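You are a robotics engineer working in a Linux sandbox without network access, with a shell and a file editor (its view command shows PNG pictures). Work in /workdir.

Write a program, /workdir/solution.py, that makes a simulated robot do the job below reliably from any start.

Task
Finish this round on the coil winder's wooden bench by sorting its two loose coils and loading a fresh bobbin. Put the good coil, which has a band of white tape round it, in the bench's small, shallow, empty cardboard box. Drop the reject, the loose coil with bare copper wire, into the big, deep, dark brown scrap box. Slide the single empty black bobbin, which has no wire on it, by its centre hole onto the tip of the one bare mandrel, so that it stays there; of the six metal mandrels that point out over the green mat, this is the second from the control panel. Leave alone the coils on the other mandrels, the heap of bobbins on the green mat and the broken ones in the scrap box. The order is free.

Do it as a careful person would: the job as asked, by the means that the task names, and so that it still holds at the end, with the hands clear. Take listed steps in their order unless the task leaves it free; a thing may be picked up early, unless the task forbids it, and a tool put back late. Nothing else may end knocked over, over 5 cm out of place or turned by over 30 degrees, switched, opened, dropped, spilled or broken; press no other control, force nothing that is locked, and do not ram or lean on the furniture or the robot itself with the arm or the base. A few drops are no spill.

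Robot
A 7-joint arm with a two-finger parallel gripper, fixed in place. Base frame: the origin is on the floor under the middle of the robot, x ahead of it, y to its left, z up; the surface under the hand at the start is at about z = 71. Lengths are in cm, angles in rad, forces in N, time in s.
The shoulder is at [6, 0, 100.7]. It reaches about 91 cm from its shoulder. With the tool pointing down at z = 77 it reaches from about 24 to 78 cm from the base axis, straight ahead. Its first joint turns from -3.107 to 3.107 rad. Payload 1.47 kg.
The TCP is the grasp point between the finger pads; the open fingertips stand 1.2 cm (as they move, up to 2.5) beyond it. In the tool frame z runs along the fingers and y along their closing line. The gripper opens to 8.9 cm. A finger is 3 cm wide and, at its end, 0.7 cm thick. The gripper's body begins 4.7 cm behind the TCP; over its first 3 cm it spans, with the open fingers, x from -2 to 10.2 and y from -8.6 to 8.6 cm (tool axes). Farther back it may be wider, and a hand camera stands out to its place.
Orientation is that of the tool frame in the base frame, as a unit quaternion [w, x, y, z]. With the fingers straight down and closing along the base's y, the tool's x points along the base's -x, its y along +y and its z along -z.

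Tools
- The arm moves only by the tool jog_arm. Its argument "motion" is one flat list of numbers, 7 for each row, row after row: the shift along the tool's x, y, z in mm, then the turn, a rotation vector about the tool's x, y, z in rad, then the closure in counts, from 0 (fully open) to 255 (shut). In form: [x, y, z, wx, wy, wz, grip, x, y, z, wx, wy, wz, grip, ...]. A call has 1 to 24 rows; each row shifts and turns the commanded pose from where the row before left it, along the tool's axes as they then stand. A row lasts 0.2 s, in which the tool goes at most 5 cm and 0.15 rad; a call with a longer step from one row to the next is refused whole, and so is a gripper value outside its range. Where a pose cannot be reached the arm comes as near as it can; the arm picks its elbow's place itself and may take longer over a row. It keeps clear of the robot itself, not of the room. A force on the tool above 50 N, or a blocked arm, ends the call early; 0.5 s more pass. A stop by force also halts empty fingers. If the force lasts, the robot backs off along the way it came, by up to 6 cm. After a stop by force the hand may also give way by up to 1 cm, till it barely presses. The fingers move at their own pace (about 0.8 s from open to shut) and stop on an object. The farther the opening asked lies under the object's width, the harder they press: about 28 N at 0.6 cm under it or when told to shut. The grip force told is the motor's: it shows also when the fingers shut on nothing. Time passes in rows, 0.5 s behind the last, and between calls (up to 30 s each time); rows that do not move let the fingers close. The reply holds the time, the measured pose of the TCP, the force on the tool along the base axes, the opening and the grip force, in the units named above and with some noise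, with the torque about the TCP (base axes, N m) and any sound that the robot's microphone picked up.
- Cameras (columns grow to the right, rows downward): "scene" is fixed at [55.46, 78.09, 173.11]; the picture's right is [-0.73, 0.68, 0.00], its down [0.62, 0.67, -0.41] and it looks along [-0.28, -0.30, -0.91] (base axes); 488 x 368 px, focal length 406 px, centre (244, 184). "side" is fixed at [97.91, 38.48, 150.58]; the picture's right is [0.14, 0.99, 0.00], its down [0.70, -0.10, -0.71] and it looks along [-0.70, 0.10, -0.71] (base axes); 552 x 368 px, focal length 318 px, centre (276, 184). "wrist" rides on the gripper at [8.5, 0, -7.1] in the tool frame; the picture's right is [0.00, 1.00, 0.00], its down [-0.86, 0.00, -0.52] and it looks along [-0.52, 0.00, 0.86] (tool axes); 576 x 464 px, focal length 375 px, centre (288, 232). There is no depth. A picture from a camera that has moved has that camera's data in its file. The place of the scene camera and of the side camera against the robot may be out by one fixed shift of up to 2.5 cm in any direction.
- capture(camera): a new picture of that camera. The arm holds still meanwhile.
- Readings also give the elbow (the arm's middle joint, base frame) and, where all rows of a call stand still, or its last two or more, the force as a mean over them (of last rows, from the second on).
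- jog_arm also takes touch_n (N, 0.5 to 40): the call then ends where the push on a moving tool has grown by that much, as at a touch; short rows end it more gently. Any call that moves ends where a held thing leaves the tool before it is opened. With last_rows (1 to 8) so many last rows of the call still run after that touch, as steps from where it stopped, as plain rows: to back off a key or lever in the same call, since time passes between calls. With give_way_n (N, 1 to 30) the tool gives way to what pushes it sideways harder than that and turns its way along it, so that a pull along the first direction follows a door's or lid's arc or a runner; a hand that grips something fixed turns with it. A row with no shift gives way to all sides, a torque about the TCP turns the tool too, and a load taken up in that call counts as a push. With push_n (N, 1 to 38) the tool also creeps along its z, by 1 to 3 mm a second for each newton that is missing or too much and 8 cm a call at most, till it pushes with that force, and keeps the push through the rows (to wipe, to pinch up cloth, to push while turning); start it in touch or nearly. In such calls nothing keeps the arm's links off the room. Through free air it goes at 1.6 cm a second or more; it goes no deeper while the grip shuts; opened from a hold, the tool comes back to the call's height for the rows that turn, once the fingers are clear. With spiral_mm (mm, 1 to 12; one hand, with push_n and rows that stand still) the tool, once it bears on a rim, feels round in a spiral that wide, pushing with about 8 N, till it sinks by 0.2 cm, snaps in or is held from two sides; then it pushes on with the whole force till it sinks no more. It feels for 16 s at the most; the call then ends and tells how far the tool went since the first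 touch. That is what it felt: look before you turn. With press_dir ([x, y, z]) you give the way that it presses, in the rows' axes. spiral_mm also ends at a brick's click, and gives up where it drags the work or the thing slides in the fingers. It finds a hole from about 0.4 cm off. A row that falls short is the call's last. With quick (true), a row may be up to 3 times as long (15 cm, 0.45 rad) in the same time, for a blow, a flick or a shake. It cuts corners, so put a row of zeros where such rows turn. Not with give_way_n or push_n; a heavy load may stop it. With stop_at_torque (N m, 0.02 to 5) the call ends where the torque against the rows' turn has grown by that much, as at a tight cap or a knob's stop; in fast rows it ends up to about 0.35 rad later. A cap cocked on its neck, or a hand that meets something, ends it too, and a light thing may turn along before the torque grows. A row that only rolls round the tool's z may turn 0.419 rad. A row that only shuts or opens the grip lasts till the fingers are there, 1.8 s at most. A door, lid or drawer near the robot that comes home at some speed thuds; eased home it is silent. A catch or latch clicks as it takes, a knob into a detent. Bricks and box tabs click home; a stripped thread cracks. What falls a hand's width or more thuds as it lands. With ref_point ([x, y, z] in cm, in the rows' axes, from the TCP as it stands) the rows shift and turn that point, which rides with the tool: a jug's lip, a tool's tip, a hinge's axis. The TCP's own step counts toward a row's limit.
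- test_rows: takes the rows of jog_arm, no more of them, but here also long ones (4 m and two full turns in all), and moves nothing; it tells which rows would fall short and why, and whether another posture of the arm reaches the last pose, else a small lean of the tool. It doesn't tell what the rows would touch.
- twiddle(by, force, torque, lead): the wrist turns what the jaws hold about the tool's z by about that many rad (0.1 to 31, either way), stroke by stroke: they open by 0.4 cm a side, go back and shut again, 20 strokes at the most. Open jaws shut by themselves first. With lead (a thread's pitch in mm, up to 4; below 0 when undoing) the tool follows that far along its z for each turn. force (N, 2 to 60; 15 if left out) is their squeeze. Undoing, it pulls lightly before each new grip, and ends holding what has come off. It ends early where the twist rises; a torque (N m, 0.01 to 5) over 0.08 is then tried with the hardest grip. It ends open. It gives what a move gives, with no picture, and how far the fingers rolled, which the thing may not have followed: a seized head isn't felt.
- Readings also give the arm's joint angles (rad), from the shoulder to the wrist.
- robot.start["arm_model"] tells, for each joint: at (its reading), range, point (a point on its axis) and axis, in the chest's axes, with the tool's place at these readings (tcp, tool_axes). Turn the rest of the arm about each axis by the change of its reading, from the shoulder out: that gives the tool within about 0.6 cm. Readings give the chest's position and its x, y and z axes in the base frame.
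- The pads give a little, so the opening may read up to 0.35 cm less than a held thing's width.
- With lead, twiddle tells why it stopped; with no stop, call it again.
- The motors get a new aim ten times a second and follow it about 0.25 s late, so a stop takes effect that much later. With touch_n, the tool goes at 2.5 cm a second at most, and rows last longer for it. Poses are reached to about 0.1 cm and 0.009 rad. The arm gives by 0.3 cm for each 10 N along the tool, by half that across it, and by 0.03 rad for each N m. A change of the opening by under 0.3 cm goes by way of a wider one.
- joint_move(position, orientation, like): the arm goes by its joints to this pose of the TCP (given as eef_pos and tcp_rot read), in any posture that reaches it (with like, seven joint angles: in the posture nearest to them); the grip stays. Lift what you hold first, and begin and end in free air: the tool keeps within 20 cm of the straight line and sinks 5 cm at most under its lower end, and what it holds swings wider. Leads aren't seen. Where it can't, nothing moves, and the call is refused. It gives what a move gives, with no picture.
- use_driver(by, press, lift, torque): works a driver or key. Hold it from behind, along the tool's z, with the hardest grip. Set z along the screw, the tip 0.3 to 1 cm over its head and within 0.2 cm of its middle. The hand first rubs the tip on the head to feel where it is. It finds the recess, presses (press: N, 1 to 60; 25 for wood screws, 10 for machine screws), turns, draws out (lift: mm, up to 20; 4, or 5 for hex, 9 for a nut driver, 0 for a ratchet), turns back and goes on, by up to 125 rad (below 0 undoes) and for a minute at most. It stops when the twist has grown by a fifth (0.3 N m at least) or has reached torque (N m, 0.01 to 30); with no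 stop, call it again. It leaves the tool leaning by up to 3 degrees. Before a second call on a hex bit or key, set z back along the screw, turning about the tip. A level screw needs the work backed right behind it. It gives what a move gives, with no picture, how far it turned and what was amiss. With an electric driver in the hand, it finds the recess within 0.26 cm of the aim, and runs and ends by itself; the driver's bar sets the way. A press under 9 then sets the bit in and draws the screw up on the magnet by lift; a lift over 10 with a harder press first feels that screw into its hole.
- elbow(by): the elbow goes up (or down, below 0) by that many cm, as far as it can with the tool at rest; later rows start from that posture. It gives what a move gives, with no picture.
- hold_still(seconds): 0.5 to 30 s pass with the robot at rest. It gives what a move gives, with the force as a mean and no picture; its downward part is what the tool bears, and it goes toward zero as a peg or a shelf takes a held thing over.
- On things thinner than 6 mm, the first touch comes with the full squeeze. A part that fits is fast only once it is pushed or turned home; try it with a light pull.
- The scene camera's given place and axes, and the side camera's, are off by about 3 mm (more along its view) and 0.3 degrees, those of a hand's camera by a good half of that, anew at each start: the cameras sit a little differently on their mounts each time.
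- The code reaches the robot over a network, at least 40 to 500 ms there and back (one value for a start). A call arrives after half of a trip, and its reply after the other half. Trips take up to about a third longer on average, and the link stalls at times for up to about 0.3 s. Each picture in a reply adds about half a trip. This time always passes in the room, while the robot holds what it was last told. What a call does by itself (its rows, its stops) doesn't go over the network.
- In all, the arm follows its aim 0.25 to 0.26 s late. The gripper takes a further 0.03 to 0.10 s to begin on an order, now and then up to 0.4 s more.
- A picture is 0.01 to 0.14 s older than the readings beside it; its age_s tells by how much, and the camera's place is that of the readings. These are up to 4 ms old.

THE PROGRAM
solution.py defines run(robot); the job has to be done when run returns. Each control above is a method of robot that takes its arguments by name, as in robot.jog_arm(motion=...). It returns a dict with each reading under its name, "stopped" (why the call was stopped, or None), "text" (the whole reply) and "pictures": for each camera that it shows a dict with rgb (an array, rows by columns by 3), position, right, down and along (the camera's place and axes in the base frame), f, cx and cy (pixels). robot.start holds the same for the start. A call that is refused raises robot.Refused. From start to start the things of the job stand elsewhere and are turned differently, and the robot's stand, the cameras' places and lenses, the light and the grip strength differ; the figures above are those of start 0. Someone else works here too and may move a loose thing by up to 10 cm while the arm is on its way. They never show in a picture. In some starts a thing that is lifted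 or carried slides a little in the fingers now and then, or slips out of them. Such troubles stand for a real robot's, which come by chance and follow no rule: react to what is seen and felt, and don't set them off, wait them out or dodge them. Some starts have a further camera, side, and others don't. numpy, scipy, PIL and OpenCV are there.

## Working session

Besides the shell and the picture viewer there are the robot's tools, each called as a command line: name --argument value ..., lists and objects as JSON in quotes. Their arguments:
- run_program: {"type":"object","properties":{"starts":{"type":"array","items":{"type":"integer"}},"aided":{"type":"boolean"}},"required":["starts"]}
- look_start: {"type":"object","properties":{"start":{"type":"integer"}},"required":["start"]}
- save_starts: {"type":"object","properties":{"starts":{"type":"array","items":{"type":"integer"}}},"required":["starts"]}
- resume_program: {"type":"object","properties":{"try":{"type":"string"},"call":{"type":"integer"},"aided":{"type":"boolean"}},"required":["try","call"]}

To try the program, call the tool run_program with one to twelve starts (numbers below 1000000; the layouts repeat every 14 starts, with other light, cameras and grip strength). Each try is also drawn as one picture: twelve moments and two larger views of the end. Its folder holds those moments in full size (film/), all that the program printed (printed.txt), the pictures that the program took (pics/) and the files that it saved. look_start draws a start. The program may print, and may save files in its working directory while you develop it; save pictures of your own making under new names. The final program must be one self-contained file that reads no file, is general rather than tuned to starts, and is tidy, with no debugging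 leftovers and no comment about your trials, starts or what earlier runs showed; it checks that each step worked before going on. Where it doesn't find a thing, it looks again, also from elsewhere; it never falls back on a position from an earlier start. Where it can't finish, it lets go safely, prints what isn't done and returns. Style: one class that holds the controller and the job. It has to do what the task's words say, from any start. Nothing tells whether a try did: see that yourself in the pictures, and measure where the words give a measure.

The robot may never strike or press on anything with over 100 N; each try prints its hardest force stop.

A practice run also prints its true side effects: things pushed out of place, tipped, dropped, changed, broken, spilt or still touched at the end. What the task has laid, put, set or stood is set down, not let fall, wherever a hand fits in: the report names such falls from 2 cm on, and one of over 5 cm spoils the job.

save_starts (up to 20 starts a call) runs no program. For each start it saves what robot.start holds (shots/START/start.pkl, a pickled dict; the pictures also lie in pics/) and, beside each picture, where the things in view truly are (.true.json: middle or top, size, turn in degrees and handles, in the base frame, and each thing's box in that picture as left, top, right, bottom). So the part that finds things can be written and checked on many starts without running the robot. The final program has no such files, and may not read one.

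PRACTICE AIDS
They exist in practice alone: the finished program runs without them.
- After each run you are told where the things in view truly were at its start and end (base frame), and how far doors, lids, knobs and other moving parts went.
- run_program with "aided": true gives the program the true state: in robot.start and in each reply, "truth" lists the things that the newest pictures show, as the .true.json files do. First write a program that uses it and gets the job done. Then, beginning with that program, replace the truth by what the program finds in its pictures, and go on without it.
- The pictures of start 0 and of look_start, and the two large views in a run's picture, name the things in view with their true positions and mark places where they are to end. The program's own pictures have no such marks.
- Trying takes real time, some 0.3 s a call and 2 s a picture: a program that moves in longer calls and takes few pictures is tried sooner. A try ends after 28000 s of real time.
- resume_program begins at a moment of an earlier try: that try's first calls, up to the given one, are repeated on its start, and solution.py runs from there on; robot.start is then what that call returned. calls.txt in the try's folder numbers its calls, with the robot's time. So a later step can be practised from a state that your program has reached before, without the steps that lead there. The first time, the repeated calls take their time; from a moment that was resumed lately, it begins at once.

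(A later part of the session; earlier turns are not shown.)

View /tmp/o.png

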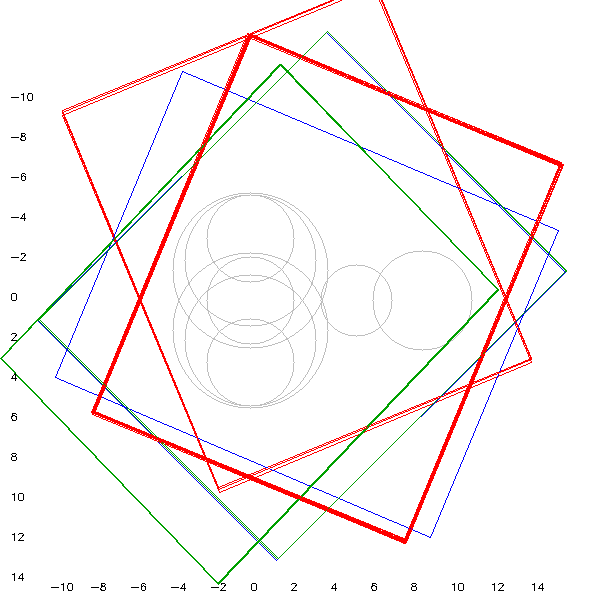

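```bash
cd /workdir && cat build.sh && wc -l src/* && cat src/10_head* src/20_geom.py
```

```text
#!/bin/sh
cat src/*.py "$@" > solution.py
python3 -m py_compile solution.py
   49 src/10_head.py
  151 src/20_geom.py
  358 src/40_vision.py
  255 src/50_motion.py
  153 src/60_see.py
  292 src/70_job.py
 1258 total
"""Finish a round on the coil winder's bench: box the good coil, scrap the reject, load a bobbin.

Lengths are in cm, angles in rad.  A pose is a pair (position, 3x3 axes).  The bench frame has its
origin at the green mat's front corner on the panel's side, x along the mat, y into the machine.
"""
from contextlib import suppress
from itertools import product
from types import SimpleNamespace

import cv2
import numpy as np
from scipy.optimize import least_squares, minimize
from scipy.spatial.transform import Rotation

UP = np.array([0.0, 0.0, 1.0])
QUARTER = np.pi / 2

# The workplace, in the bench frame.
BENCH_Z, MAT_Z = 71.0, 80.0
MANDREL_TIP = (12.6, 9.1, 93.7)
FIXTURES = [  # x, y and z ranges
    ((0, 66), (0, 40), (78.7, 80)),  # the plate under the mat
    ((0, 66), (6, 40), (71, 79)),  # its foot
    ((-5, 80), (8.6, 14), (91, 97)),  # the row of mandrels
    ((-5, 80), (12.5, 60), (71, 100)),  # the turret and its frame
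    ((-5, 80), (22, 60), (71, 115)),  # the wire guides
    ((-9.5, -5), (8, 25), (88.5, 98)),  # the clamp lever
    ((-33, -9), (8.5, 40), (86, 100)),  # the control panel's buttons
    ((-33, -9), (12, 40), (100, 118)),  # its screen
]
OPEN_GROUND = {BENCH_Z: ((-29, 66), (-39.4, 12)), MAT_Z: ((0.3, 50), (0.3, 13))}  # where a loose part may be
PACKING = SimpleNamespace(name="packing box", inner=(16.2, 11.9), outer=(19.3, 16.2), rim=78.0, floor=71.4, drop=0)
SCRAP = SimpleNamespace(name="scrap box", inner=(16.9, 20.4), outer=(21.1, 26.6), rim=85.0, floor=71.4, drop=15)
FLANGE, PART_HEIGHT = (2.52, 2.36), 1.9
KINDS = GOOD, REJECT, BOBBIN = "good coil", "reject coil", "empty bobbin"
BOX_FOR = {GOOD: PACKING, REJECT: SCRAP}

# The hand and the arm.
CAMERA = np.array([8.46, 0.0, -7.1])
FULL_GAP, PICK_GAP, RELEASE_GAP = 8.89, 4.6, 3.7
FINGERTIP = 2.52  # beyond the TCP, with a part between the pads
FINGER_ENDS = np.array([(x, y, FINGERTIP) for x in (-1.5, 1.5) for y in (-2, 2)])
STAND = [((-16, 16), (-15, 15), (0, 74.5)), ((-2, 14), (-8, 8), (74, 108))]  # base frame
MAX_STRETCH, MAX_TWIST = 63.0, 2.7
ROW_SHIFT, ROW_TURN, CALL_ROWS = 3.0, 0.12, 24
HOP = np.array([0.5, 0.6, 0.8, 0.8, 1.0, 0.9, 2.0])  # the most that each joint turns in one joint move
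MARGIN = 2.5


# ---------------------------------------------------------------- geometry

def cheapest_first(options):
    """The choices of these (cost, choice) pairs, by rising cost."""
    return [choice for _, choice in sorted(options, key=lambda option: option[0])]


def heading(angle):
    """The level unit vector, or vectors, of this heading."""
    return np.stack([np.cos(angle), np.sin(angle), np.zeros_like(angle, dtype=float)], -1)


def wrap(angle, period=2 * np.pi):
    return (angle + period / 2) % period - period / 2


def bearing(vector):
    return np.arctan2(vector[..., 1], vector[..., 0])


def turn(rotation_vector):
    return Rotation.from_rotvec(rotation_vector).as_matrix()


def pitched(angle):
    return turn([0, angle, 0])


def turn_between(axes_a, axes_b):
    """The rotation vector that takes the first axes into the second."""
    return Rotation.from_matrix(axes_b @ axes_a.T).as_rotvec()


def angle_between(axes_a, axes_b):
    return np.linalg.norm(turn_between(axes_a, axes_b))


def hand_axes(yaw, swing=(0.0, 0.0, 0.0)):
    """Fingers down and the camera toward `yaw`; then the fingers swing toward the level vector
    `swing`, by as many rad as that is long."""
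    down = np.column_stack([heading(yaw), heading(yaw - QUARTER), -UP])
    return turn(np.cross(swing, UP)) @ down


def hand_yaw(axes):
    """The yaw that hand_axes was given."""
    return np.arctan2(axes[1, 0] + axes[0, 1], axes[0, 0] - axes[1, 1])


def finger_length(gap):
    """How far the fingertips stand beyond the TCP."""
    return np.interp(gap, [2.5, 4.7, 6.8, FULL_GAP], [FINGERTIP, 2.34, 1.92, 1.22])


def hand_spheres(gap):
    """Spheres (x, y, z, radius; tool frame) that fill the fingers, the hand and the wrist."""
    tip, pad, elbow = finger_length(gap), gap / 2, 4.5 + 0.36 * gap
    half = [(x, pad + 0.3, tip - 0.4, 0.42) for x in (-1.1, 0, 1.1)]
    for x in (-0.85, 0.85):
        half += [(x, pad + 0.65, tip - 1.7, 0.7), (x, pad + 0.65, tip - 3.1, 0.7), (x, pad + 0.8, tip - 4.5, 0.9),
                 (x, (pad + 0.8 + elbow) / 2, (tip - 9.3) / 2, 0.9), (x, elbow, -4.8, 0.9)]
    half += [(0, 3.1, -6.8, 2.2), (0, 2, -9.5, 3.3), (0, 1.5, -12.5, 3.9)]
    middle = [(0, 0, -6.8, 2.2), (0, 0, -16.5, 5.2), (0, 0, -20.5, 5.0), (0, 0, -24.7, 5.5),
              (5.3, 0, -10, 1.8), (8.6, 0, -8.7, 2.5)]
    return np.array(half + [(x, -y, z, r) for x, y, z, r in half] + middle)


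def cuboid(xs, ys, zs):
    return np.array(list(product(xs, ys, zs)), float)


def level_grid(origin, yaw, xs, ys):
    return origin + xs[None, :, None] * heading(yaw) + ys[:, None, None] * heading(yaw + QUARTER)


def block(origin, yaw, ranges):
    """An upright solid, given by its x, y and z ranges in a level frame."""
    axes = turn(yaw * UP)
    ranges = np.array(ranges, float)
    centre = np.array([origin[0], origin[1], 0]) + axes @ ranges.mean(1)
    return centre, axes, np.ptp(ranges, axis=1) / 2


def box_walls(box):
    (ix, iy), (ox, oy) = np.divide(box.inner, 2), np.divide(box.outer, 2)
    spans = [((ix, ox), (-oy, oy)), ((-ox, -ix), (-oy, oy)), ((-ox, ox), (iy, oy)), ((-ox, ox), (-oy, -iy))]
    return [block(box.centre, box.yaw, (x, y, (BENCH_Z, box.rim))) for x, y in spans]


def part_block(centre):
    return centre, np.eye(3), np.full(3, 1.3)


def in_box(box, point, margin=0.0):
    """Whether the point lies within the box's walls, widened by the margin."""
    local = (point - box.centre) @ turn(box.yaw * UP)
    return np.all(np.abs(local[..., :2]) < np.divide(box.inner, 2) + margin, axis=-1)


def distance_to(solids, points):
    nearest = np.full(points.shape[:-1], np.inf)
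    for centre, axes, half in solids:
        over = np.abs((points - centre) @ axes) - half
        distance = np.linalg.norm(np.maximum(over, 0), axis=-1) + np.minimum(over.max(-1), 0)
        nearest = np.minimum(nearest, distance)
    return nearest


def screened(solids, eye, points):
    """Whether a solid stands between the eye and each of the points."""
    hidden = np.zeros(points.shape[:-1], bool)
    for centre, axes, half in solids:
        start, way = (eye - centre) @ axes, (points - eye) @ axes + 1e-9
        shares = (-half - start) / way, (half - start) / way
        enter, leave = np.minimum(*shares).max(-1), np.maximum(*shares).min(-1)
        hidden |= np.maximum(enter, 0) < np.minimum(leave, 1)
    return hidden


def clearance(poses, gap, solids):
    """The free room round the hand in each of the poses."""
    spheres = hand_spheres(gap)
    positions, axes = (np.array(column) for column in zip(*poses))
    centres = positions[:, None] + spheres[:, :3] @ axes.transpose(0, 2, 1)
    return (distance_to(solids, centres) - spheres[:, 3]).min(1)


def view_pose(target, distance, yaw, slant, tilt):
    """The pose whose camera sees the target from this distance.  The line of sight leans by `slant`
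    and the fingers by `tilt`, both from straight down toward `yaw`."""
    axes = hand_axes(yaw, heading(yaw) * tilt)
    sight = heading(yaw) * np.sin(slant) - UP * np.cos(slant)
    return target - distance * sight - axes @ CAMERA, axes


def backed(pose, distance):
    """The pose drawn back along the fingers."""
    return pose[0] - distance * pose[1][:, 2], pose[1]


def raised(pose, height):
    return pose[0] + max(0, height - pose[0][2]) * UP, pose[1]


def line(start, goal, step):
    """The poses on the straight way to the goal, a row apart."""
    shift, spin = goal[0] - start[0], turn_between(start[1], goal[1])
    count = int(max(np.linalg.norm(shift) / step, np.linalg.norm(spin) / ROW_TURN)) + 1
    return [(start[0] + t * shift, turn(t * spin) @ start[1]) for t in np.arange(1, count + 1) / count]
```

```bash
cd /workdir && cat src/70_job.py
```

```text
    # ------------------------------------------------------------ picking and placing

    def grasps(self, part):
        """Plans (pose above, grasp pose) for a part, the best first."""
        solids = [(centre, axes, half) for centre, axes, half in self.solids(without=part)
                  if centre[2] + half[2] > part.floor + 0.1]
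        options = []
        skews, leans = [0] if part.lying else [0, -0.3, 0.3, -0.6, 0.6], [0, -0.2, 0.2, -0.4, 0.4, -0.7, 0.7, 0.95, 1.2]
        for quarter, skew, lean, roll in product(range(4), skews, leans, (0, -0.22, 0.22)):
            yaw = part.yaw + quarter * QUARTER + skew
            axes = hand_axes(yaw, lean * heading(yaw) + roll * heading(yaw + QUARTER))
            height = part.floor + 0.1 - (FINGER_ENDS @ axes[2]).min()
            middle = part.centre + 1.6 * lean * abs(lean) * heading(yaw)
            grasp = backed((middle, axes), (middle[2] - height) / axes[2, 2])
            way = [backed(grasp, distance) for distance in (6, 4, 2, 0)]
            if not (self.in_reach(way[0]) and self.in_reach(grasp)):
                continue
            room = clearance(way, PICK_GAP, solids).min()
            cost = 3 * abs(lean) + 5 * abs(roll) + 1.5 * abs(skew) + self.effort(grasp) - min(room, 2)
            cost += sum(angle_between(axes, missed) < 0.5 for missed in self.missed_grasps)
            if part.kind == BOBBIN:
                cost += 0.5 * any((skew, lean, roll)) + 3 * abs(part.axis @ axes[:, 1])
            if room > 0.3:
                options.append((cost + 0.1 * (quarter % 2 == 0), [way[0], grasp]))
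        return cheapest_first(options)

    def pick(self, part):
        """Come over the part, see that it is still there, grip it and lift it."""
        self.open_hand(PICK_GAP)
        for _ in range(3):
            above, grasp = self.travel(self.grasps(part), f"to the {part.kind}")
            seen = self.part_at(self.picture(), part.centre, part.floor)
            if seen is None:
                seen = self.part_at(self.look_aslant(part.centre), part.centre, part.floor)
                if seen is None:
                    break
                self.travel([[above, grasp]], f"to the {part.kind}")
            shift, spin = seen.centre - part.centre, wrap(seen.yaw - part.yaw, np.pi if part.lying else QUARTER)
            steady = seen.lying == part.lying and np.linalg.norm(shift) < 0.7 and abs(spin) < 0.25
            part.centre, part.axis, part.yaw, part.lying = seen.centre, seen.axis, seen.yaw, seen.lying
            if steady:
                self.way_out = [above]
                return self.grip_at((grasp[0] + shift, turn(spin * UP) @ grasp[1]), part)
        raise RuntimeError(f"the {part.kind} is not where it was")

    def grip_at(self, grasp, part):
        self.move(backed(grasp, 4.5))
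        blocked = self.move(backed(grasp, 0.5), step=0.5, touch_n=4)
        if not blocked:
            self.settle(grasp, 0.1)
            self.set_gap(0)
        if blocked or not 1.6 < self.gap < 3.1:
            self.missed_grasps.append(grasp[1])
            self.set_gap(PICK_GAP)
            raise RuntimeError(f"the fingers missed the {part.kind}")
        hole = part.axis @ grasp[1]
        pitch = wrap(np.arctan2(hole[0], hole[2]), np.pi) if abs(hole[1]) < 0.7 else 0.0
        self.grip = (part.centre - grasp[0]) @ grasp[1] * [1, 0, 1], pitch
        self.held_squarely = abs(hole[2]) > 0.995 and abs(wrap(hand_yaw(grasp[1]) - part.yaw, QUARTER)) < 0.1
        self.holding = self.under_way = True
        self.lifted.add(part.kind)
        self.parts = [other for other in self.parts if other is not part]
        self.back_out()

    def lower_and_release(self, low, slack):
        """Go down to the pose, which has to come within the slack before anything is touched; let go."""
        touched = self.move((low[0] - 0.3 * UP, low[1]), step=0.5, touch_n=3)
        if touched and self.pose[0][2] > low[0][2] + slack:
            raise RuntimeError("the hand met something on its way down")
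        self.move((self.aim[0] + 0.4 * UP, low[1]))
        self.set_gap(RELEASE_GAP)
        self.back_out()

    def set_down(self):
        """Stand the held part on an open place of the bench, tilting the hand as the grip needs."""
        centre, pitch = self.grip
        tilt = np.clip(wrap(-pitch - 0.6, np.pi) + 0.6, -0.45, 1.2)
        ends = np.vstack([FINGER_ENDS, centre + cuboid((-1.2, 1.2), [0], (-0.95, 0.95)) @ pitched(pitch).T])
        solids, options = self.solids(), []
        places = self.bench_grid((-4, 25), (-32, -11), BENCH_Z, 4).reshape(-1, 3)
        for spot, yaw in product(places, np.arange(16) * np.pi / 8):
            axes = hand_axes(yaw, tilt * heading(yaw))
            low = spot - axes @ centre * [1, 1, 0] + (0.1 - (ends @ axes[2]).min()) * UP, axes
            plan = [(low[0] + 8 * UP, hand_axes(yaw, min(tilt, 0.7) * heading(yaw))), (low[0] + 4 * UP, axes), low]
            if all(map(self.in_reach, plan)) and clearance(plan, PICK_GAP, solids).min() > MARGIN:
                cost = self.effort(low) + abs(tilt * self.twist(low)) + 0.03 * np.linalg.norm(low[0] - self.pose[0])
                options.append((cost - 0.5 * min(distance_to(solids, spot), 11), plan))
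        *self.way_out, low = self.travel(cheapest_first(options), "to the bench")
        self.move(self.way_out[-1])
        self.lower_and_release(low, 2.5)
        self.under_way = False

    def releases(self, box):
        """Plans (pose above the box, pose in it), clear of its contents.  Only the scrap box may be let
        go into from higher up than just over its floor."""
        solids, options = self.solids() + [part_block(spot) for spot in box.contents], []
        outward, ahead = heading(bearing(box.centre - self.shoulder)), heading(self.yaw + QUARTER)
        swings = [0 * UP] + [lean * way for lean in (0.2, 0.4) for way in (outward, ahead)] + [0.6 * outward]
        spans = (np.linspace(-0.3, 0.3, 7) * size for size in box.inner)
        places = level_grid(box.centre, box.yaw, *spans).reshape(-1, 3)
        for swing, yaw in product(swings, box.yaw + np.arange(16) * np.pi / 8):
            axes, lean = hand_axes(yaw, swing), np.linalg.norm(swing)
            lift = (box.floor + 0.1 + 2 * np.sin(lean) - box.centre[2]) * UP - FINGERTIP * axes[:, 2]
            for place in places:
                low = place + lift, axes
                if self.in_reach(low) and self.in_reach(raised(low, box.rim + 9)):
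                    cost = 3 * lean + 0.05 * np.linalg.norm(place - box.centre) + self.effort(low)
                    cost += sum(2 * max(0, 5.5 - np.linalg.norm((place - spot)[:2])) for spot in box.contents)
                    options.append((cost, low))
        if not options:
            return []
        costs, lows = zip(*options)
        rises, room, scores = np.arange(box.rim - box.floor + 9, -1, -2).clip(0), np.inf, []
        rises[-1] = 0
        for rise in rises:
            poses = [(position + rise * UP, axes) for position, axes in lows]
            room = np.minimum(room, clearance(poses, RELEASE_GAP, solids))
            allowed = (room > 1) & (rise <= box.drop)
            scores.append(np.where(allowed, np.add(costs, 0.4 * rise - 2 * np.minimum(room, 2.2)), np.inf))
        heights, best = rises[np.argmin(scores, axis=0)], np.min(scores, axis=0)
        return [[raised(lows[i], box.rim + 9), (lows[i][0] + heights[i] * UP, lows[i][1])]
                for i in np.argsort(best) if np.isfinite(best[i])]

    def put_in(self, shape):
        """Lower the held coil into the box, let go and come out."""
        for _ in range(3):
            box = self.boxes[shape.name]
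            high, low = self.travel(self.releases(box), f"into the {box.name}")
            if self.box_stands(box):
                self.settle(high, 0.3)
                self.way_out = [high]
                return self.lower_and_release(low, 1.8)
            self.measure_box(shape)
        raise RuntimeError(f"the {shape.name} is not where it was")

    # ------------------------------------------------------------ loading the mandrel

    def face_mandrel(self):
        """Bring the level hand, camera on top, in front of the mandrel; returns the hand's axes there."""
        ahead = self.yaw + QUARTER
        tip, level = self.on_bench(*MANDREL_TIP), hand_axes(ahead, QUARTER * heading(ahead))
        if not (self.way_out and angle_between(self.way_out[-1][1], level) < 0.1):
            work = [backed((tip + side * level[:, 1], level), distance)
                    for side, distance in ((0, 12), (-4, 8.5), (4, 8.5), (0, 1.5))]
            tilting = [(work[0][0], hand_axes(ahead, tilt * heading(ahead))) for tilt in (0.8, 1.2)]
            self.way_out = [self.travel([work, tilting + work], "to the mandrel")[0], work[0]]
            self.move(work[0])
        return level

    def press(self, goal, newtons):
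        """Push along the mandrel toward the goal in short steps, up to this force, easing off sideways."""
        axis, push = heading(self.yaw + QUARTER), 0
        self.jog([self.aim] * 4)
        rest = self.force
        for _ in range(24):
            load = self.force - rest
            push = -load @ axis
            if (goal[0] - self.pose[0]) @ axis < 0.05 or push > newtons:
                break
            step = np.clip(0.025 * (newtons - push), 0.1, 0.25) * axis + 0.008 * (load + push * axis)
            ahead = self.aim[0] + step, goal[1]
            self.jog(line(self.aim, ahead, 0.1) + [ahead] * 3)
        self.jog([(self.aim[0] - 0.03 * max(push, 0) * axis, goal[1])])

    def held_bobbin_offset(self, level):
        """Where the mouth of the held bobbin's hole is from the tip: up, sideways and onto the mandrel."""
        centre, pitch = self.held_bobbin()
        mouth = self.pose[0] + self.pose[1] @ (centre + pitched(pitch)[:, 2] * PART_HEIGHT / 2)
        return (mouth - self.tip) @ level

    def feel_for_tip(self, level):
        """Feel round in a spiral until the tip enters the held bobbin, correct the tip's place, back off."""
        axis = level[:, 2]
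        self.jog([self.aim] * 5, push_n=12, spiral_mm=4, press_dir=(axis @ self.aim[1]).tolist())
        offset = self.held_bobbin_offset(level)
        if offset[2] > 0.3:
            self.tip = self.tip + level[:, :2] @ offset[:2]
        self.jog(line(self.aim, (self.aim[0] - 3 * axis, self.aim[1]), 1.0))
        self.aim = self.pose

    def slide_on(self):
        """Line the held bobbin up with the mandrel, press it on until it holds, and let go."""
        level = self.face_mandrel()
        self.tip, axis, misses = self.measure_mandrel(level), level[:, 2], 0
        self.held_bobbin()
        for _ in range(8):
            centre, pitch = self.grip
            axes = level @ pitched(-pitch)
            home = self.tip + PART_HEIGHT / 2 * axis - axes @ centre
            self.move((home - 3.2 * axis, axes), step=1.0)
            self.settle((home - 2.4 * axis, axes))
            if np.abs(self.held_bobbin_offset(level)[:2]).max() > 0.12:
                continue
            self.press((home, axes), 12)
            up, aside, depth = self.held_bobbin_offset(level)
            if depth >= 0.45 and np.hypot(up, aside) < 0.4:
                self.set_gap(RELEASE_GAP)
                return self.move((self.pose[0] - 4 * axis, self.pose[1]), step=1.0)
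            if misses and np.hypot(up, aside) < 0.3:
                self.feel_for_tip(level)
            else:
                self.move((self.pose[0] - 1.5 * axis, self.pose[1]), step=1.0)
            misses += 1
        raise RuntimeError("the bobbin does not go onto the mandrel")

    def push_home(self):
        """Push a bobbin that hangs on the mandrel home with the shut fingertips; whether it then sits."""
        level = self.face_mandrel()
        self.move(backed((self.tip, level), 7))
        self.set_gap(0)
        for newtons in (25, 30, 35, None):
            depth = self.depth_on_mandrel(level)
            if depth is None or depth > 1.55 or newtons is None:
                return depth is not None and depth > 1.2
            self.settle(backed((self.tip, level), FINGERTIP + PART_HEIGHT - min(depth, 0.8) + 0.6))
            self.press(backed((self.tip, level), FINGERTIP - 0.4), newtons)

    # ------------------------------------------------------------ the job

    def deliver(self, kind):
        """Take the part to its place."""
        shape = BOX_FOR.get(kind)
        if not self.holding:
            part = self.locate(kind)
            if shape:
                self.covered.setdefault(kind, self.measure_box(shape).covered)
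            self.pick(part)
        elif shape:
            self.measure_box(shape)
        else:
            return self.set_down()
        if shape:
            self.put_in(shape)
        elif self.held_squarely:
            self.slide_on()
        else:
            self.set_down()

    def arrived(self, kind):
        """Whether the part, once lifted and let go of, is seen in its place."""
        if self.holding or not self.under_way:
            return False
        if kind == BOBBIN:
            there = self.tip is not None and self.push_home()
        else:
            there = self.measure_box(BOX_FOR[kind]).covered > self.covered[kind] + 1.8
        self.under_way = False
        return there

    def finish(self, kind):
        """Deliver the part until it is seen in its place; after any trouble, look at the bench anew."""
        self.missed_grasps, self.under_way = [], False
        for _ in range(12):
            try:
                if self.arrived(kind):
                    return self.done.add(kind)
                self.deliver(kind)
            except (RuntimeError, self.robot.Refused) as trouble:
                print(f"{kind}: {trouble}")
                if not self.holding:
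                    self.parts = []
            except LookupError as trouble:
                return print(trouble)

    def empty_hand(self):
        """Set down what is still held: on an open place or, failing that, on whatever is below."""
        for _ in range(3):
            if self.holding:
                with suppress(RuntimeError, self.robot.Refused):
                    self.set_down()
        if self.holding:
            self.back_out()
            self.way_out = [self.aim]
            self.lower_and_release((np.r_[self.aim[0][:2], BENCH_Z + FINGERTIP], self.aim[1]), np.inf)

    def run(self):
        try:
            self.find_bench()
            for kind in KINDS:
                self.finish(kind)
                self.empty_hand()
            self.open_hand()
            self.look_down(self.on_bench(10, -20, BENCH_Z), 0.2)
        except (RuntimeError, self.robot.Refused) as trouble:
            print(trouble)
        for kind in KINDS:
            print(f"{kind}: {'done' if kind in self.done else 'NOT DONE'}")


def run(robot):
    CoilRound(robot).run()
```

```bash
cd /workdir && cat src/50_motion.py src/60_see.py
```

```text
class CoilRound:
    """The arm's controller and the job.  A step that goes wrong raises RuntimeError."""

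    def __init__(self, robot):
        self.robot = robot
        start, model = robot.start, robot.start["arm_model"]
        chest, chest_axes = np.array(start["chest position"]), np.array(start["chest axes"])
        self.pivots, self.hinges = chest + model["point"] @ chest_axes, model["axis"] @ chest_axes
        self.model_pose = chest + model["tcp"] @ chest_axes, (model["tool_axes"] @ chest_axes).T
        self.model_joints = np.array(model["at"])
        self.limits = np.transpose(model["range"]) + [[0.15], [-0.15]]
        self.shoulder = self.pivots[1]
        self.closure = 0
        self.holding = self.held_squarely = False
        self.under_way = False  # the part was lifted, and it is not yet known where it came to rest
        self.grip = None  # the held part's centre in the tool frame, and its pitch
        self.way_out = []  # poses to go back through, the last first
        self.corner = self.yaw = self.wood = self.tip = None
        self.boxes, self.parts, self.viewpoints, self.missed_grasps = {}, [], [], []
        self.covered = {}  # for each coil, the area that was covered in its box before
        self.lifted, self.done = set(), set()
        self.note(start)

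    # ------------------------------------------------------------ plain moves

    def note(self, reply):
        w, x, y, z = reply["tcp_rot"]
        self.pose = np.array(reply["eef_pos"]), Rotation.from_quat([x, y, z, w]).as_matrix()
        self.gap = reply["finger_gap"]
        self.joints = np.array(reply["joint angles"])
        self.force = np.array(reply.get("mean force", reply["wrist_force"]))
        self.aim = self.pose
        if self.holding and self.gap < 1.2:
            self.holding = False
            raise RuntimeError("the part slipped out of the fingers")

    def rows(self, poses):
        rows, (position, axes) = [], self.aim
        for next_position, next_axes in poses:
            rows += [*10 * (next_position - position) @ axes,
                     *Rotation.from_matrix(axes.T @ next_axes).as_rotvec(), self.closure]
            position, axes = next_position, next_axes
        return [float(number) for number in rows]

    def jog(self, poses, **options):
        """One call through the poses; returns why it was stopped, or None."""
        reply = self.robot.jog_arm(motion=self.rows(poses), **options)
        self.note(reply)
        if not reply["stopped"]:
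            self.aim = poses[-1]
        return reply["stopped"]

    def move(self, goal, step=ROW_SHIFT, **options):
        """Go straight to the goal; with touch_n, True tells that a touch ended the move.
        The aim is trimmed by a part of the miss that is left."""
        poses = line(self.aim, goal, step)
        for first in range(0, len(poses), CALL_ROWS):
            stopped = self.jog(poses[first:first + CALL_ROWS], **options)
            if stopped and options:
                return True
            miss, skew = self.pose[0] - self.aim[0], turn_between(self.aim[1], self.pose[1])
            if stopped or np.linalg.norm(miss) > 1 or np.linalg.norm(skew) > 0.06:
                self.aim = self.pose
                raise RuntimeError(f"the arm fell short of its path ({stopped})")
            self.aim = self.aim[0] + 0.4 * miss, turn(0.4 * skew) @ self.aim[1]
        return False

    def settle(self, goal, tolerance=0.08):
        """Move to the goal, and again until the measured pose meets it."""
        for _ in range(5):
            self.move(goal, step=1.0)
            if np.linalg.norm(self.pose[0] - goal[0]) < tolerance and angle_between(self.pose[1], goal[1]) < 0.012:
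                return

    def set_gap(self, gap):
        closure = round(255 * (1 - gap / FULL_GAP))
        if closure != self.closure:
            self.holding = False
            self.closure = closure
            self.jog([self.aim])

    def open_hand(self, gap=FULL_GAP):
        """Come out into the open and, unless a part is held, open the fingers."""
        self.back_out()
        if not self.holding:
            self.set_gap(gap)

    def picture(self, camera="wrist"):
        shown = self.robot.capture(camera=camera)["pictures"][camera]
        return prepared(shown, self.pose if camera == "wrist" else None, self.gap)

    # ------------------------------------------------------------ planned moves

    def on_bench(self, x, y, z):
        """A point of the bench frame in the base frame."""
        return self.corner + x * heading(self.yaw) + y * heading(self.yaw + QUARTER) + (z - MAT_Z) * UP

    def solids(self, parts=True, without=None):
        solids = [block(self.corner, self.yaw, ranges) for ranges in FIXTURES]
        solids += [block((0, 0), 0, ranges) for ranges in STAND]
        for box in self.boxes.values():
            solids += box_walls(box)
        return solids + [part_block(part.centre) for part in self.parts if parts and part is not without]

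    def twist(self, pose):
        """The hand's yaw against the arm's; the last joint's stops lie near plus and minus pi."""
        return wrap(hand_yaw(pose[1]) - bearing(pose[0] - self.shoulder))

    def in_reach(self, pose):
        """A quick test of the wrist's distance from the shoulder, and of the twist."""
        position, axes = pose
        arm = position - 24.7 * axes[:, 2] - self.shoulder
        along = arm @ axes[:, 2]
        stretch = np.hypot(along, np.linalg.norm(arm - along * axes[:, 2]) - 7.6)
        return stretch < MAX_STRETCH and abs(self.twist(pose)) < MAX_TWIST

    def effort(self, pose):
        """A small cost for turning far and for coming near the last joint's stops."""
        twist = self.twist(pose)
        return 0.1 * abs(twist + self.joints[6]) + 0.3 * max(0, abs(twist) - 2)

    def skeleton(self, joints):
        """The TCP's pose at these joint angles, and a point on each joint's axis."""
        axes, shift, points = np.eye(3), np.zeros(3), []
        for pivot, step in zip(self.pivots, turn(self.hinges * (joints - self.model_joints)[:, None])):
            points.append(axes @ pivot + shift)
            shift = shift + axes @ (pivot - step @ pivot)
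            axes = axes @ step
        return (axes @ self.model_pose[0] + shift, axes @ self.model_pose[1]), points

    def posture(self, pose, seed):
        """Joint angles near the seed that reach the pose, or None."""
        def miss(joints):
            position, axes = self.skeleton(joints)[0]
            return np.r_[position - pose[0], 30 * turn_between(pose[1], axes),
                         (joints - seed) * [0.03, 0.03, 0.5, 0.03, 0.03, 0.03, 0.03]]

        seed = np.clip(seed, self.limits[0] + 0.01, self.limits[1] - 0.01)
        fit = least_squares(miss, seed, bounds=self.limits, ftol=1e-3, max_nfev=60)
        return fit.x if np.linalg.norm(fit.fun[:6]) < 0.2 else None

    def postures(self, plan):
        """Elbow-up postures for the plan's first pose from which the others are in easy reach."""
        twist, azimuth = self.twist(plan[0]), bearing(plan[0][0] - self.shoulder)
        seeds = [(azimuth, 0.4, 0, 1.7, 0, 0.9, -twist)]
        if plan[0][1][2, 2] > -0.7:
            seeds += [(azimuth - 0.7 * swivel, 0.7, swivel, 1.7, 2.3 * side, 0.9, -2.4 * side)
                      for swivel in (0, 0.4, -0.4, 0.8, -0.8) for side in (1, -1)]
        found = []
        for seed in seeds:
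            along = [self.posture(plan[0], np.array(seed))]
            for pose in plan[1:]:
                along.append(None if along[-1] is None else self.posture(pose, along[-1]))
            if along[-1] is not None and along[0][5] > -0.5 and np.abs(np.diff(along, axis=0)).max(initial=0) < 1:
                joints, bend, roll = along[0], np.min(along, axis=0)[5], np.abs(along)[:, [4, 6]].max()
                cost = 0.3 * np.abs(joints - self.joints).max() + abs(joints[2])
                if abs(joints[2]) < 1:
                    found.append((cost + 5 * max(0, 0.5 - bend) + 5 * max(0, roll - 2.6), joints))
        return cheapest_first(found)

    def detours(self, goal, joints):
        """Lists of postures that lead to the goal: at once, over the top, by the open bench."""
        yield [joints]
        for height in (85, 91, 98, 107):
            leave = [self.posture(raised(self.pose, height), self.joints)] if self.pose[0][2] < height - 2 else []
            enter = [self.posture(raised(goal, height), joints)] if goal[0][2] < height - 2 else []
            for stations in (leave, enter, leave + enter):
                yield stations + [joints]
        for height, x in product((92, 104), (12, -6, 30)):
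            place = self.on_bench(x, -22, height)
            leave, enter = (self.posture(raised(backed(pose, 5), height - 4), seed)
                            for pose, seed in ((self.pose, self.joints), (goal, joints)))
            hubs = [self.posture((place, pose[1]), seed) for pose, seed in ((self.pose, self.joints), (goal, joints))]
            for stations in (hubs[:1], hubs[1:], [leave], [enter], [leave, enter], [leave, *hubs, enter]):
                yield stations + [joints]

    def arm_clearance(self, path, solids):
        """The least free room round the hand and the forearm in these postures."""
        poses, points = zip(*(self.skeleton(joints) for joints in path))
        points = np.array(points)
        forearm = points[:, 5] + np.linspace(0, 0.6, 4)[:, None, None] * (points[:, 3] - points[:, 5])
        return min(clearance(poses, self.gap, solids).min(), distance_to(solids, forearm).min() - 6)

    def route(self, goal, joints):
        """The postures, a short joint move apart, of a clear way to the goal, or None."""
        solids = self.solids() + [block(self.corner, self.yaw, ((-60, 90), (-40, 40), (60, BENCH_Z + 1.5)))]
        room = min(MARGIN, self.arm_clearance([self.joints, joints], solids) - 0.4)
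        for stations in self.detours(goal, joints):
            if any(station is None for station in stations):
                continue
            hops = [self.joints]
            for station in stations:
                hops += list(np.linspace(hops[-1], station, int(np.max(np.abs(station - hops[-1]) / HOP)) + 2)[1:])
            if all(self.arm_clearance(np.linspace(*leg, 14), solids) >= room for leg in zip(hops, hops[1:])):
                return hops[1:]
        return None

    def travel(self, plans, purpose):
        """Go to the first pose of the first plan, a list of poses, that the arm can carry out."""
        self.back_out()
        for plan in plans[:15]:
            for joints in self.postures(plan):
                hops = self.route(plan[0], joints)
                if hops and all(self.hop(plan[0] if hop is hops[-1] else self.skeleton(hop)[0], hop) for hop in hops):
                    return plan
        raise RuntimeError(f"no clear way {purpose}")

    def back_out(self):
        """Leave a tight place the way the hand came."""
        while self.way_out:
            self.move(self.way_out.pop())

    def hop(self, pose, joints):
        """One short joint move; False if the arm refuses it or takes another posture."""
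        x, y, z, w = Rotation.from_matrix(pose[1]).as_quat().tolist()
        try:
            reply = self.robot.joint_move(position=pose[0].tolist(), orientation=[w, x, y, z], like=joints.tolist())
        except self.robot.Refused:
            return False
        self.note(reply)
        if reply["stopped"] or np.linalg.norm(self.pose[0] - pose[0]) > 1:
            raise RuntimeError(f"the arm fell short of its path ({reply['stopped']})")
        self.aim = pose
        return np.abs(self.joints - joints).max() < 0.4

    def look(self, target, views, avoid=()):
        """A wrist picture of the target from the cheapest of the views (cost, distance, yaw, slant,
        tilt) that is free, in reach and not near a camera place in `avoid`."""
        solids, options = self.solids(), []
        screens = [solid for solid in solids if distance_to([solid], target) > 0.5]
        for cost, *view in views:
            pose = view_pose(target, *view)
            eye = pose[0] + pose[1] @ CAMERA
            if not self.in_reach(pose) or clearance([pose], self.gap, solids)[0] < MARGIN:
                continue
            sight = target + np.linspace(0.08, 1, 40)[:, None] * (eye - target)
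            cost += 3 * max(0, 1.5 - distance_to(screens, sight).min()) + self.effort(pose)
            cost += sum(max(0, 3 - np.linalg.norm(eye - place) / 6) for place in avoid)
            options.append((cost, [pose]))
        self.travel(cheapest_first(options), "to look")
        return self.picture()

    def look_down(self, target, slant, avoid=()):
        """A picture of the target from well above, best with this slant toward the machine."""
        views = [(abs(side) + abs(change) + 0.05 * nearer, 44 - nearer, self.yaw + QUARTER + side,
                  slant + change, slant + change + 0.5)
                 for side in (0, -0.5, 0.5, -1, 1) for change in (0, 0.25, -0.3, -0.6) for nearer in (0, 8)]
        return self.look(target, views, avoid)

    def look_aslant(self, centre, avoid=()):
        """A close picture of a part that shows its core between the flanges."""
        choices = (0, 22, -0.82, 0), (0.5, 32, -0.8, 0), (1.5, 26, -0.55, 0), (2, 25, 0.75, 1.1), (3, 26, -0.25, 0)
        views = [(cost, distance, yaw, slant, tilt) for yaw in np.arange(24) * np.pi / 12
                 for cost, distance, slant, tilt in choices]
        return self.look(centre, views, avoid)

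    # ------------------------------------------------------------ finding things

    def find_bench(self):
        """Find the mat with any camera; swing the arm aside if none shows it."""
        position, axes = self.pose
        for swing in (0, 0.5, -0.5):
            spin = turn(swing * UP)
            self.move((self.shoulder + spin @ (position - self.shoulder), spin @ axes))
            for camera in sorted(self.robot.start["pictures"]):
                corner, yaw, quality = find_mat(self.picture(camera))
                if quality > 0.65:
                    self.corner, self.yaw = corner, yaw
                    return
        raise RuntimeError("the green mat is not in sight")

    def bench_grid(self, xs, ys, z, step):
        return level_grid(self.on_bench(0, 0, z), self.yaw, np.arange(*xs, step), np.arange(*ys, step))

    def overview(self, avoid):
        """Pictures of the whole bench, from which the mat, the wood's tint and the boxes are measured."""
        self.open_hand()
        stops = [self.on_bench(x, y, BENCH_Z + 2) for x, y in ((-14, -8), (10, -20), (38, -24))]
        if np.linalg.norm(stops[2] - self.pose[0]) < np.linalg.norm(stops[0] - self.pose[0]):
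            stops.reverse()
        pictures = [self.look_down(stop, 0.2, avoid) for stop in stops]
        corner, yaw, quality = fit_mat(pictures, self.corner, self.yaw)
        if quality > 0.7:
            self.corner, self.yaw = corner, yaw
        grid = self.bench_grid((-28, 62), (-38, -3), BENCH_Z, 1.0)
        tints = [sample(each, each.warmth, grid)[sample(each, each.free, grid) > 0.99] for each in pictures]
        self.wood = np.median(np.concatenate(tints))
        places, found = self.bench_grid((-30, 65), (-38, 12), BENCH_Z, 5.0), []
        for shape in (SCRAP, PACKING):
            box = find_box(pictures, self.wood, shape, places, found)
            if box.quality > 0.45:
                found.append(box)
                self.boxes[shape.name] = box
        return pictures

    def loose_spots(self, picture, floor):
        """The picture's view of the open bench, or of the mat short of the heap, and what may be parts there."""
        xs, ys = OPEN_GROUND[floor]
        points = seen_points(picture, floor + 0.5)
        ground = distance_to([block(self.corner, self.yaw, (xs, ys, (floor, floor + 1)))], points) < 0
        for box in self.boxes.values():
            ground &= ~in_box(box, points, 1)
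        solids = [(centre, axes, half + 0.3) for centre, axes, half in self.solids(parts=False)]
        view = on_ground(picture, ground & ~screened(solids, picture.position, points))
        return view, spots(view, self.bench_grid(xs, ys, floor + 1, 0.2))

    def part_at(self, picture, near, floor):
        """The part that the picture shows within 2.5 cm of this point, or None."""
        view, found = self.loose_spots(picture, floor)
        return fit_part(view, next((spot for spot in found if np.linalg.norm(spot - near) < 2.5), near), floor)

    def contents(self, picture, box):
        """The places of the parts that the picture shows in the box, and the area that they cover."""
        points, span = seen_points(picture, box.floor + 1), np.arange(-14, 14, 0.2)
        view = on_ground(picture, in_box(box, points) & ~screened(box_walls(box), picture.position, points), even=False)
        grid = level_grid(np.r_[box.centre[:2], box.floor + 1], 0, span, span)
        return spots(view, grid), np.sum(cv2.blur(sample(view, view.marked * view.free, grid), (5, 5)) > 0.5) * 0.2 ** 2

    def inspect(self, pictures, floor, avoid):
        """Look closely at all that may be a part in the pictures, and note which is which."""
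        places, kinds = [], [kind for kind in KINDS if kind not in self.done]
        for spot in (spot for picture in pictures for spot in self.loose_spots(picture, floor)[1]):
            if all(np.linalg.norm(spot - place) > 2.2 for place in places):
                places.append(spot)
        for place in places[:8]:
            with suppress(RuntimeError):
                picture = self.look_aslant(place, avoid)
                self.viewpoints.append(picture.position)
                part = self.part_at(picture, place, floor)
                if part is not None and part.looks is not None:
                    part.kind = max(kinds, key=part.looks.get)
                    self.parts.append(part)

    def locate(self, kind):
        """The part of this kind; if none is known, search the bench, each time from other places."""
        self.viewpoints = []
        for search in range(4):
            rivals = [part for part in self.parts if part.kind == kind]
            sure = len(rivals) == 1 and (kind in self.lifted or rivals[0].looks[kind] > 0.6)
            if rivals and len(self.boxes) == 2 and (sure or search == 3):
                return max(rivals, key=lambda part: part.looks[kind])
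            if search < 3:
                avoid, self.parts = list(self.viewpoints), []
                pictures = self.overview(avoid)
                self.viewpoints += [picture.position for picture in pictures]
                if len(self.boxes) == 2:
                    self.inspect(pictures, BENCH_Z, avoid)
                if kind in self.lifted and not any(part.kind == kind for part in self.parts):
                    self.inspect([self.look_down(self.on_bench(13, 4, MAT_Z), 0.7, avoid)], MAT_Z, avoid)
        raise LookupError(f"the {kind} is nowhere in sight" if len(self.boxes) == 2 else "a box is nowhere in sight")

    def measure_box(self, shape):
        """Look into a box from above: where it stands now, and what is in it."""
        self.open_hand()
        avoid = []
        for _ in range(3):
            box = self.boxes[shape.name]
            picture = self.look_down(np.r_[box.centre[:2], BENCH_Z + 2], 0.0, avoid)
            span, others = np.arange(-12, 13, 3), [other for other in self.boxes.values() if other is not box]
            seen = find_box([picture], self.wood, shape, level_grid(box.centre, 0, span, span), others)
            if seen.quality > 0.45:
                self.boxes[shape.name] = seen
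            if seen.quality > 0.45 and np.linalg.norm(seen.centre - box.centre) < 3:
                seen.contents, seen.covered = self.contents(picture, seen)
                return seen
            if seen.quality <= 0.45:
                avoid.append(picture.position)
        raise RuntimeError(f"the {shape.name} is not where it was")

    def box_stands(self, box):
        """Whether the box, seen from where the hand is, is still in its place."""
        seen = fit_box([self.picture()], self.wood, box, [(box.centre, box.yaw)])
        return seen.quality > 0.25 and np.linalg.norm(seen.centre - box.centre) < 1.5 and abs(seen.yaw - box.yaw) < 0.12

    def measure_mandrel(self, level):
        """The bare mandrel's tip, from three pictures taken with the hand level."""
        near, pictures = self.on_bench(*MANDREL_TIP) if self.tip is None else self.tip, []
        for side in (-4, 4, 0):
            self.move(backed((near + side * level[:, 1], level), 8.5 if side else 7))
            pictures.append(self.picture())
        tip, contrast = fit_mandrel(pictures, near, level)
        if contrast < 2.2:
            raise RuntimeError("the bare mandrel is not where it should be")
        return tip

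    def held_bobbin(self):
        """Measure the bobbin's centre in the tool frame, and its pitch about the tool's y."""
        (centre, pitch), (position, axes) = self.grip, self.pose
        centre, change, contrast = fit_bobbin(self.picture(), position + axes @ centre, axes @ pitched(pitch))
        self.grip = (centre - position) @ axes, pitch + change
        if contrast < 1.9 or abs(self.grip[1]) > 0.35:
            raise RuntimeError("the bobbin sits badly in the fingers")
        return self.grip

    def depth_on_mandrel(self, level):
        """How far the tip reaches into a bobbin that hangs on it (0 if that is unclear), or None if
        there is none: a bobbin hides the bright holder behind the tip."""
        self.move(backed((self.tip, level), 7))
        picture = self.picture()
        patches = cuboid((0.7, 0.85), (-0.8, -0.7, 0.7, 0.8), [0]), cuboid((1.8, 2.1), (-1, 1), [1.82])
        holder, plate = (np.median(sample(picture, picture.light, self.tip + patch[None] @ level.T))
                         for patch in patches)
        if holder > plate - 0.82:
            return None
        centre, _, contrast = fit_bobbin(picture, self.tip + 0.4 * level[:, 2], level)
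        eye, sight = (picture.position - self.tip) @ level, (centre - picture.position) @ level
        _, aside, inward = eye - sight * eye[0] / sight[0]
        return inward + PART_HEIGHT / 2 if contrast > 1.6 and abs(aside) < 0.25 else 0.0
```

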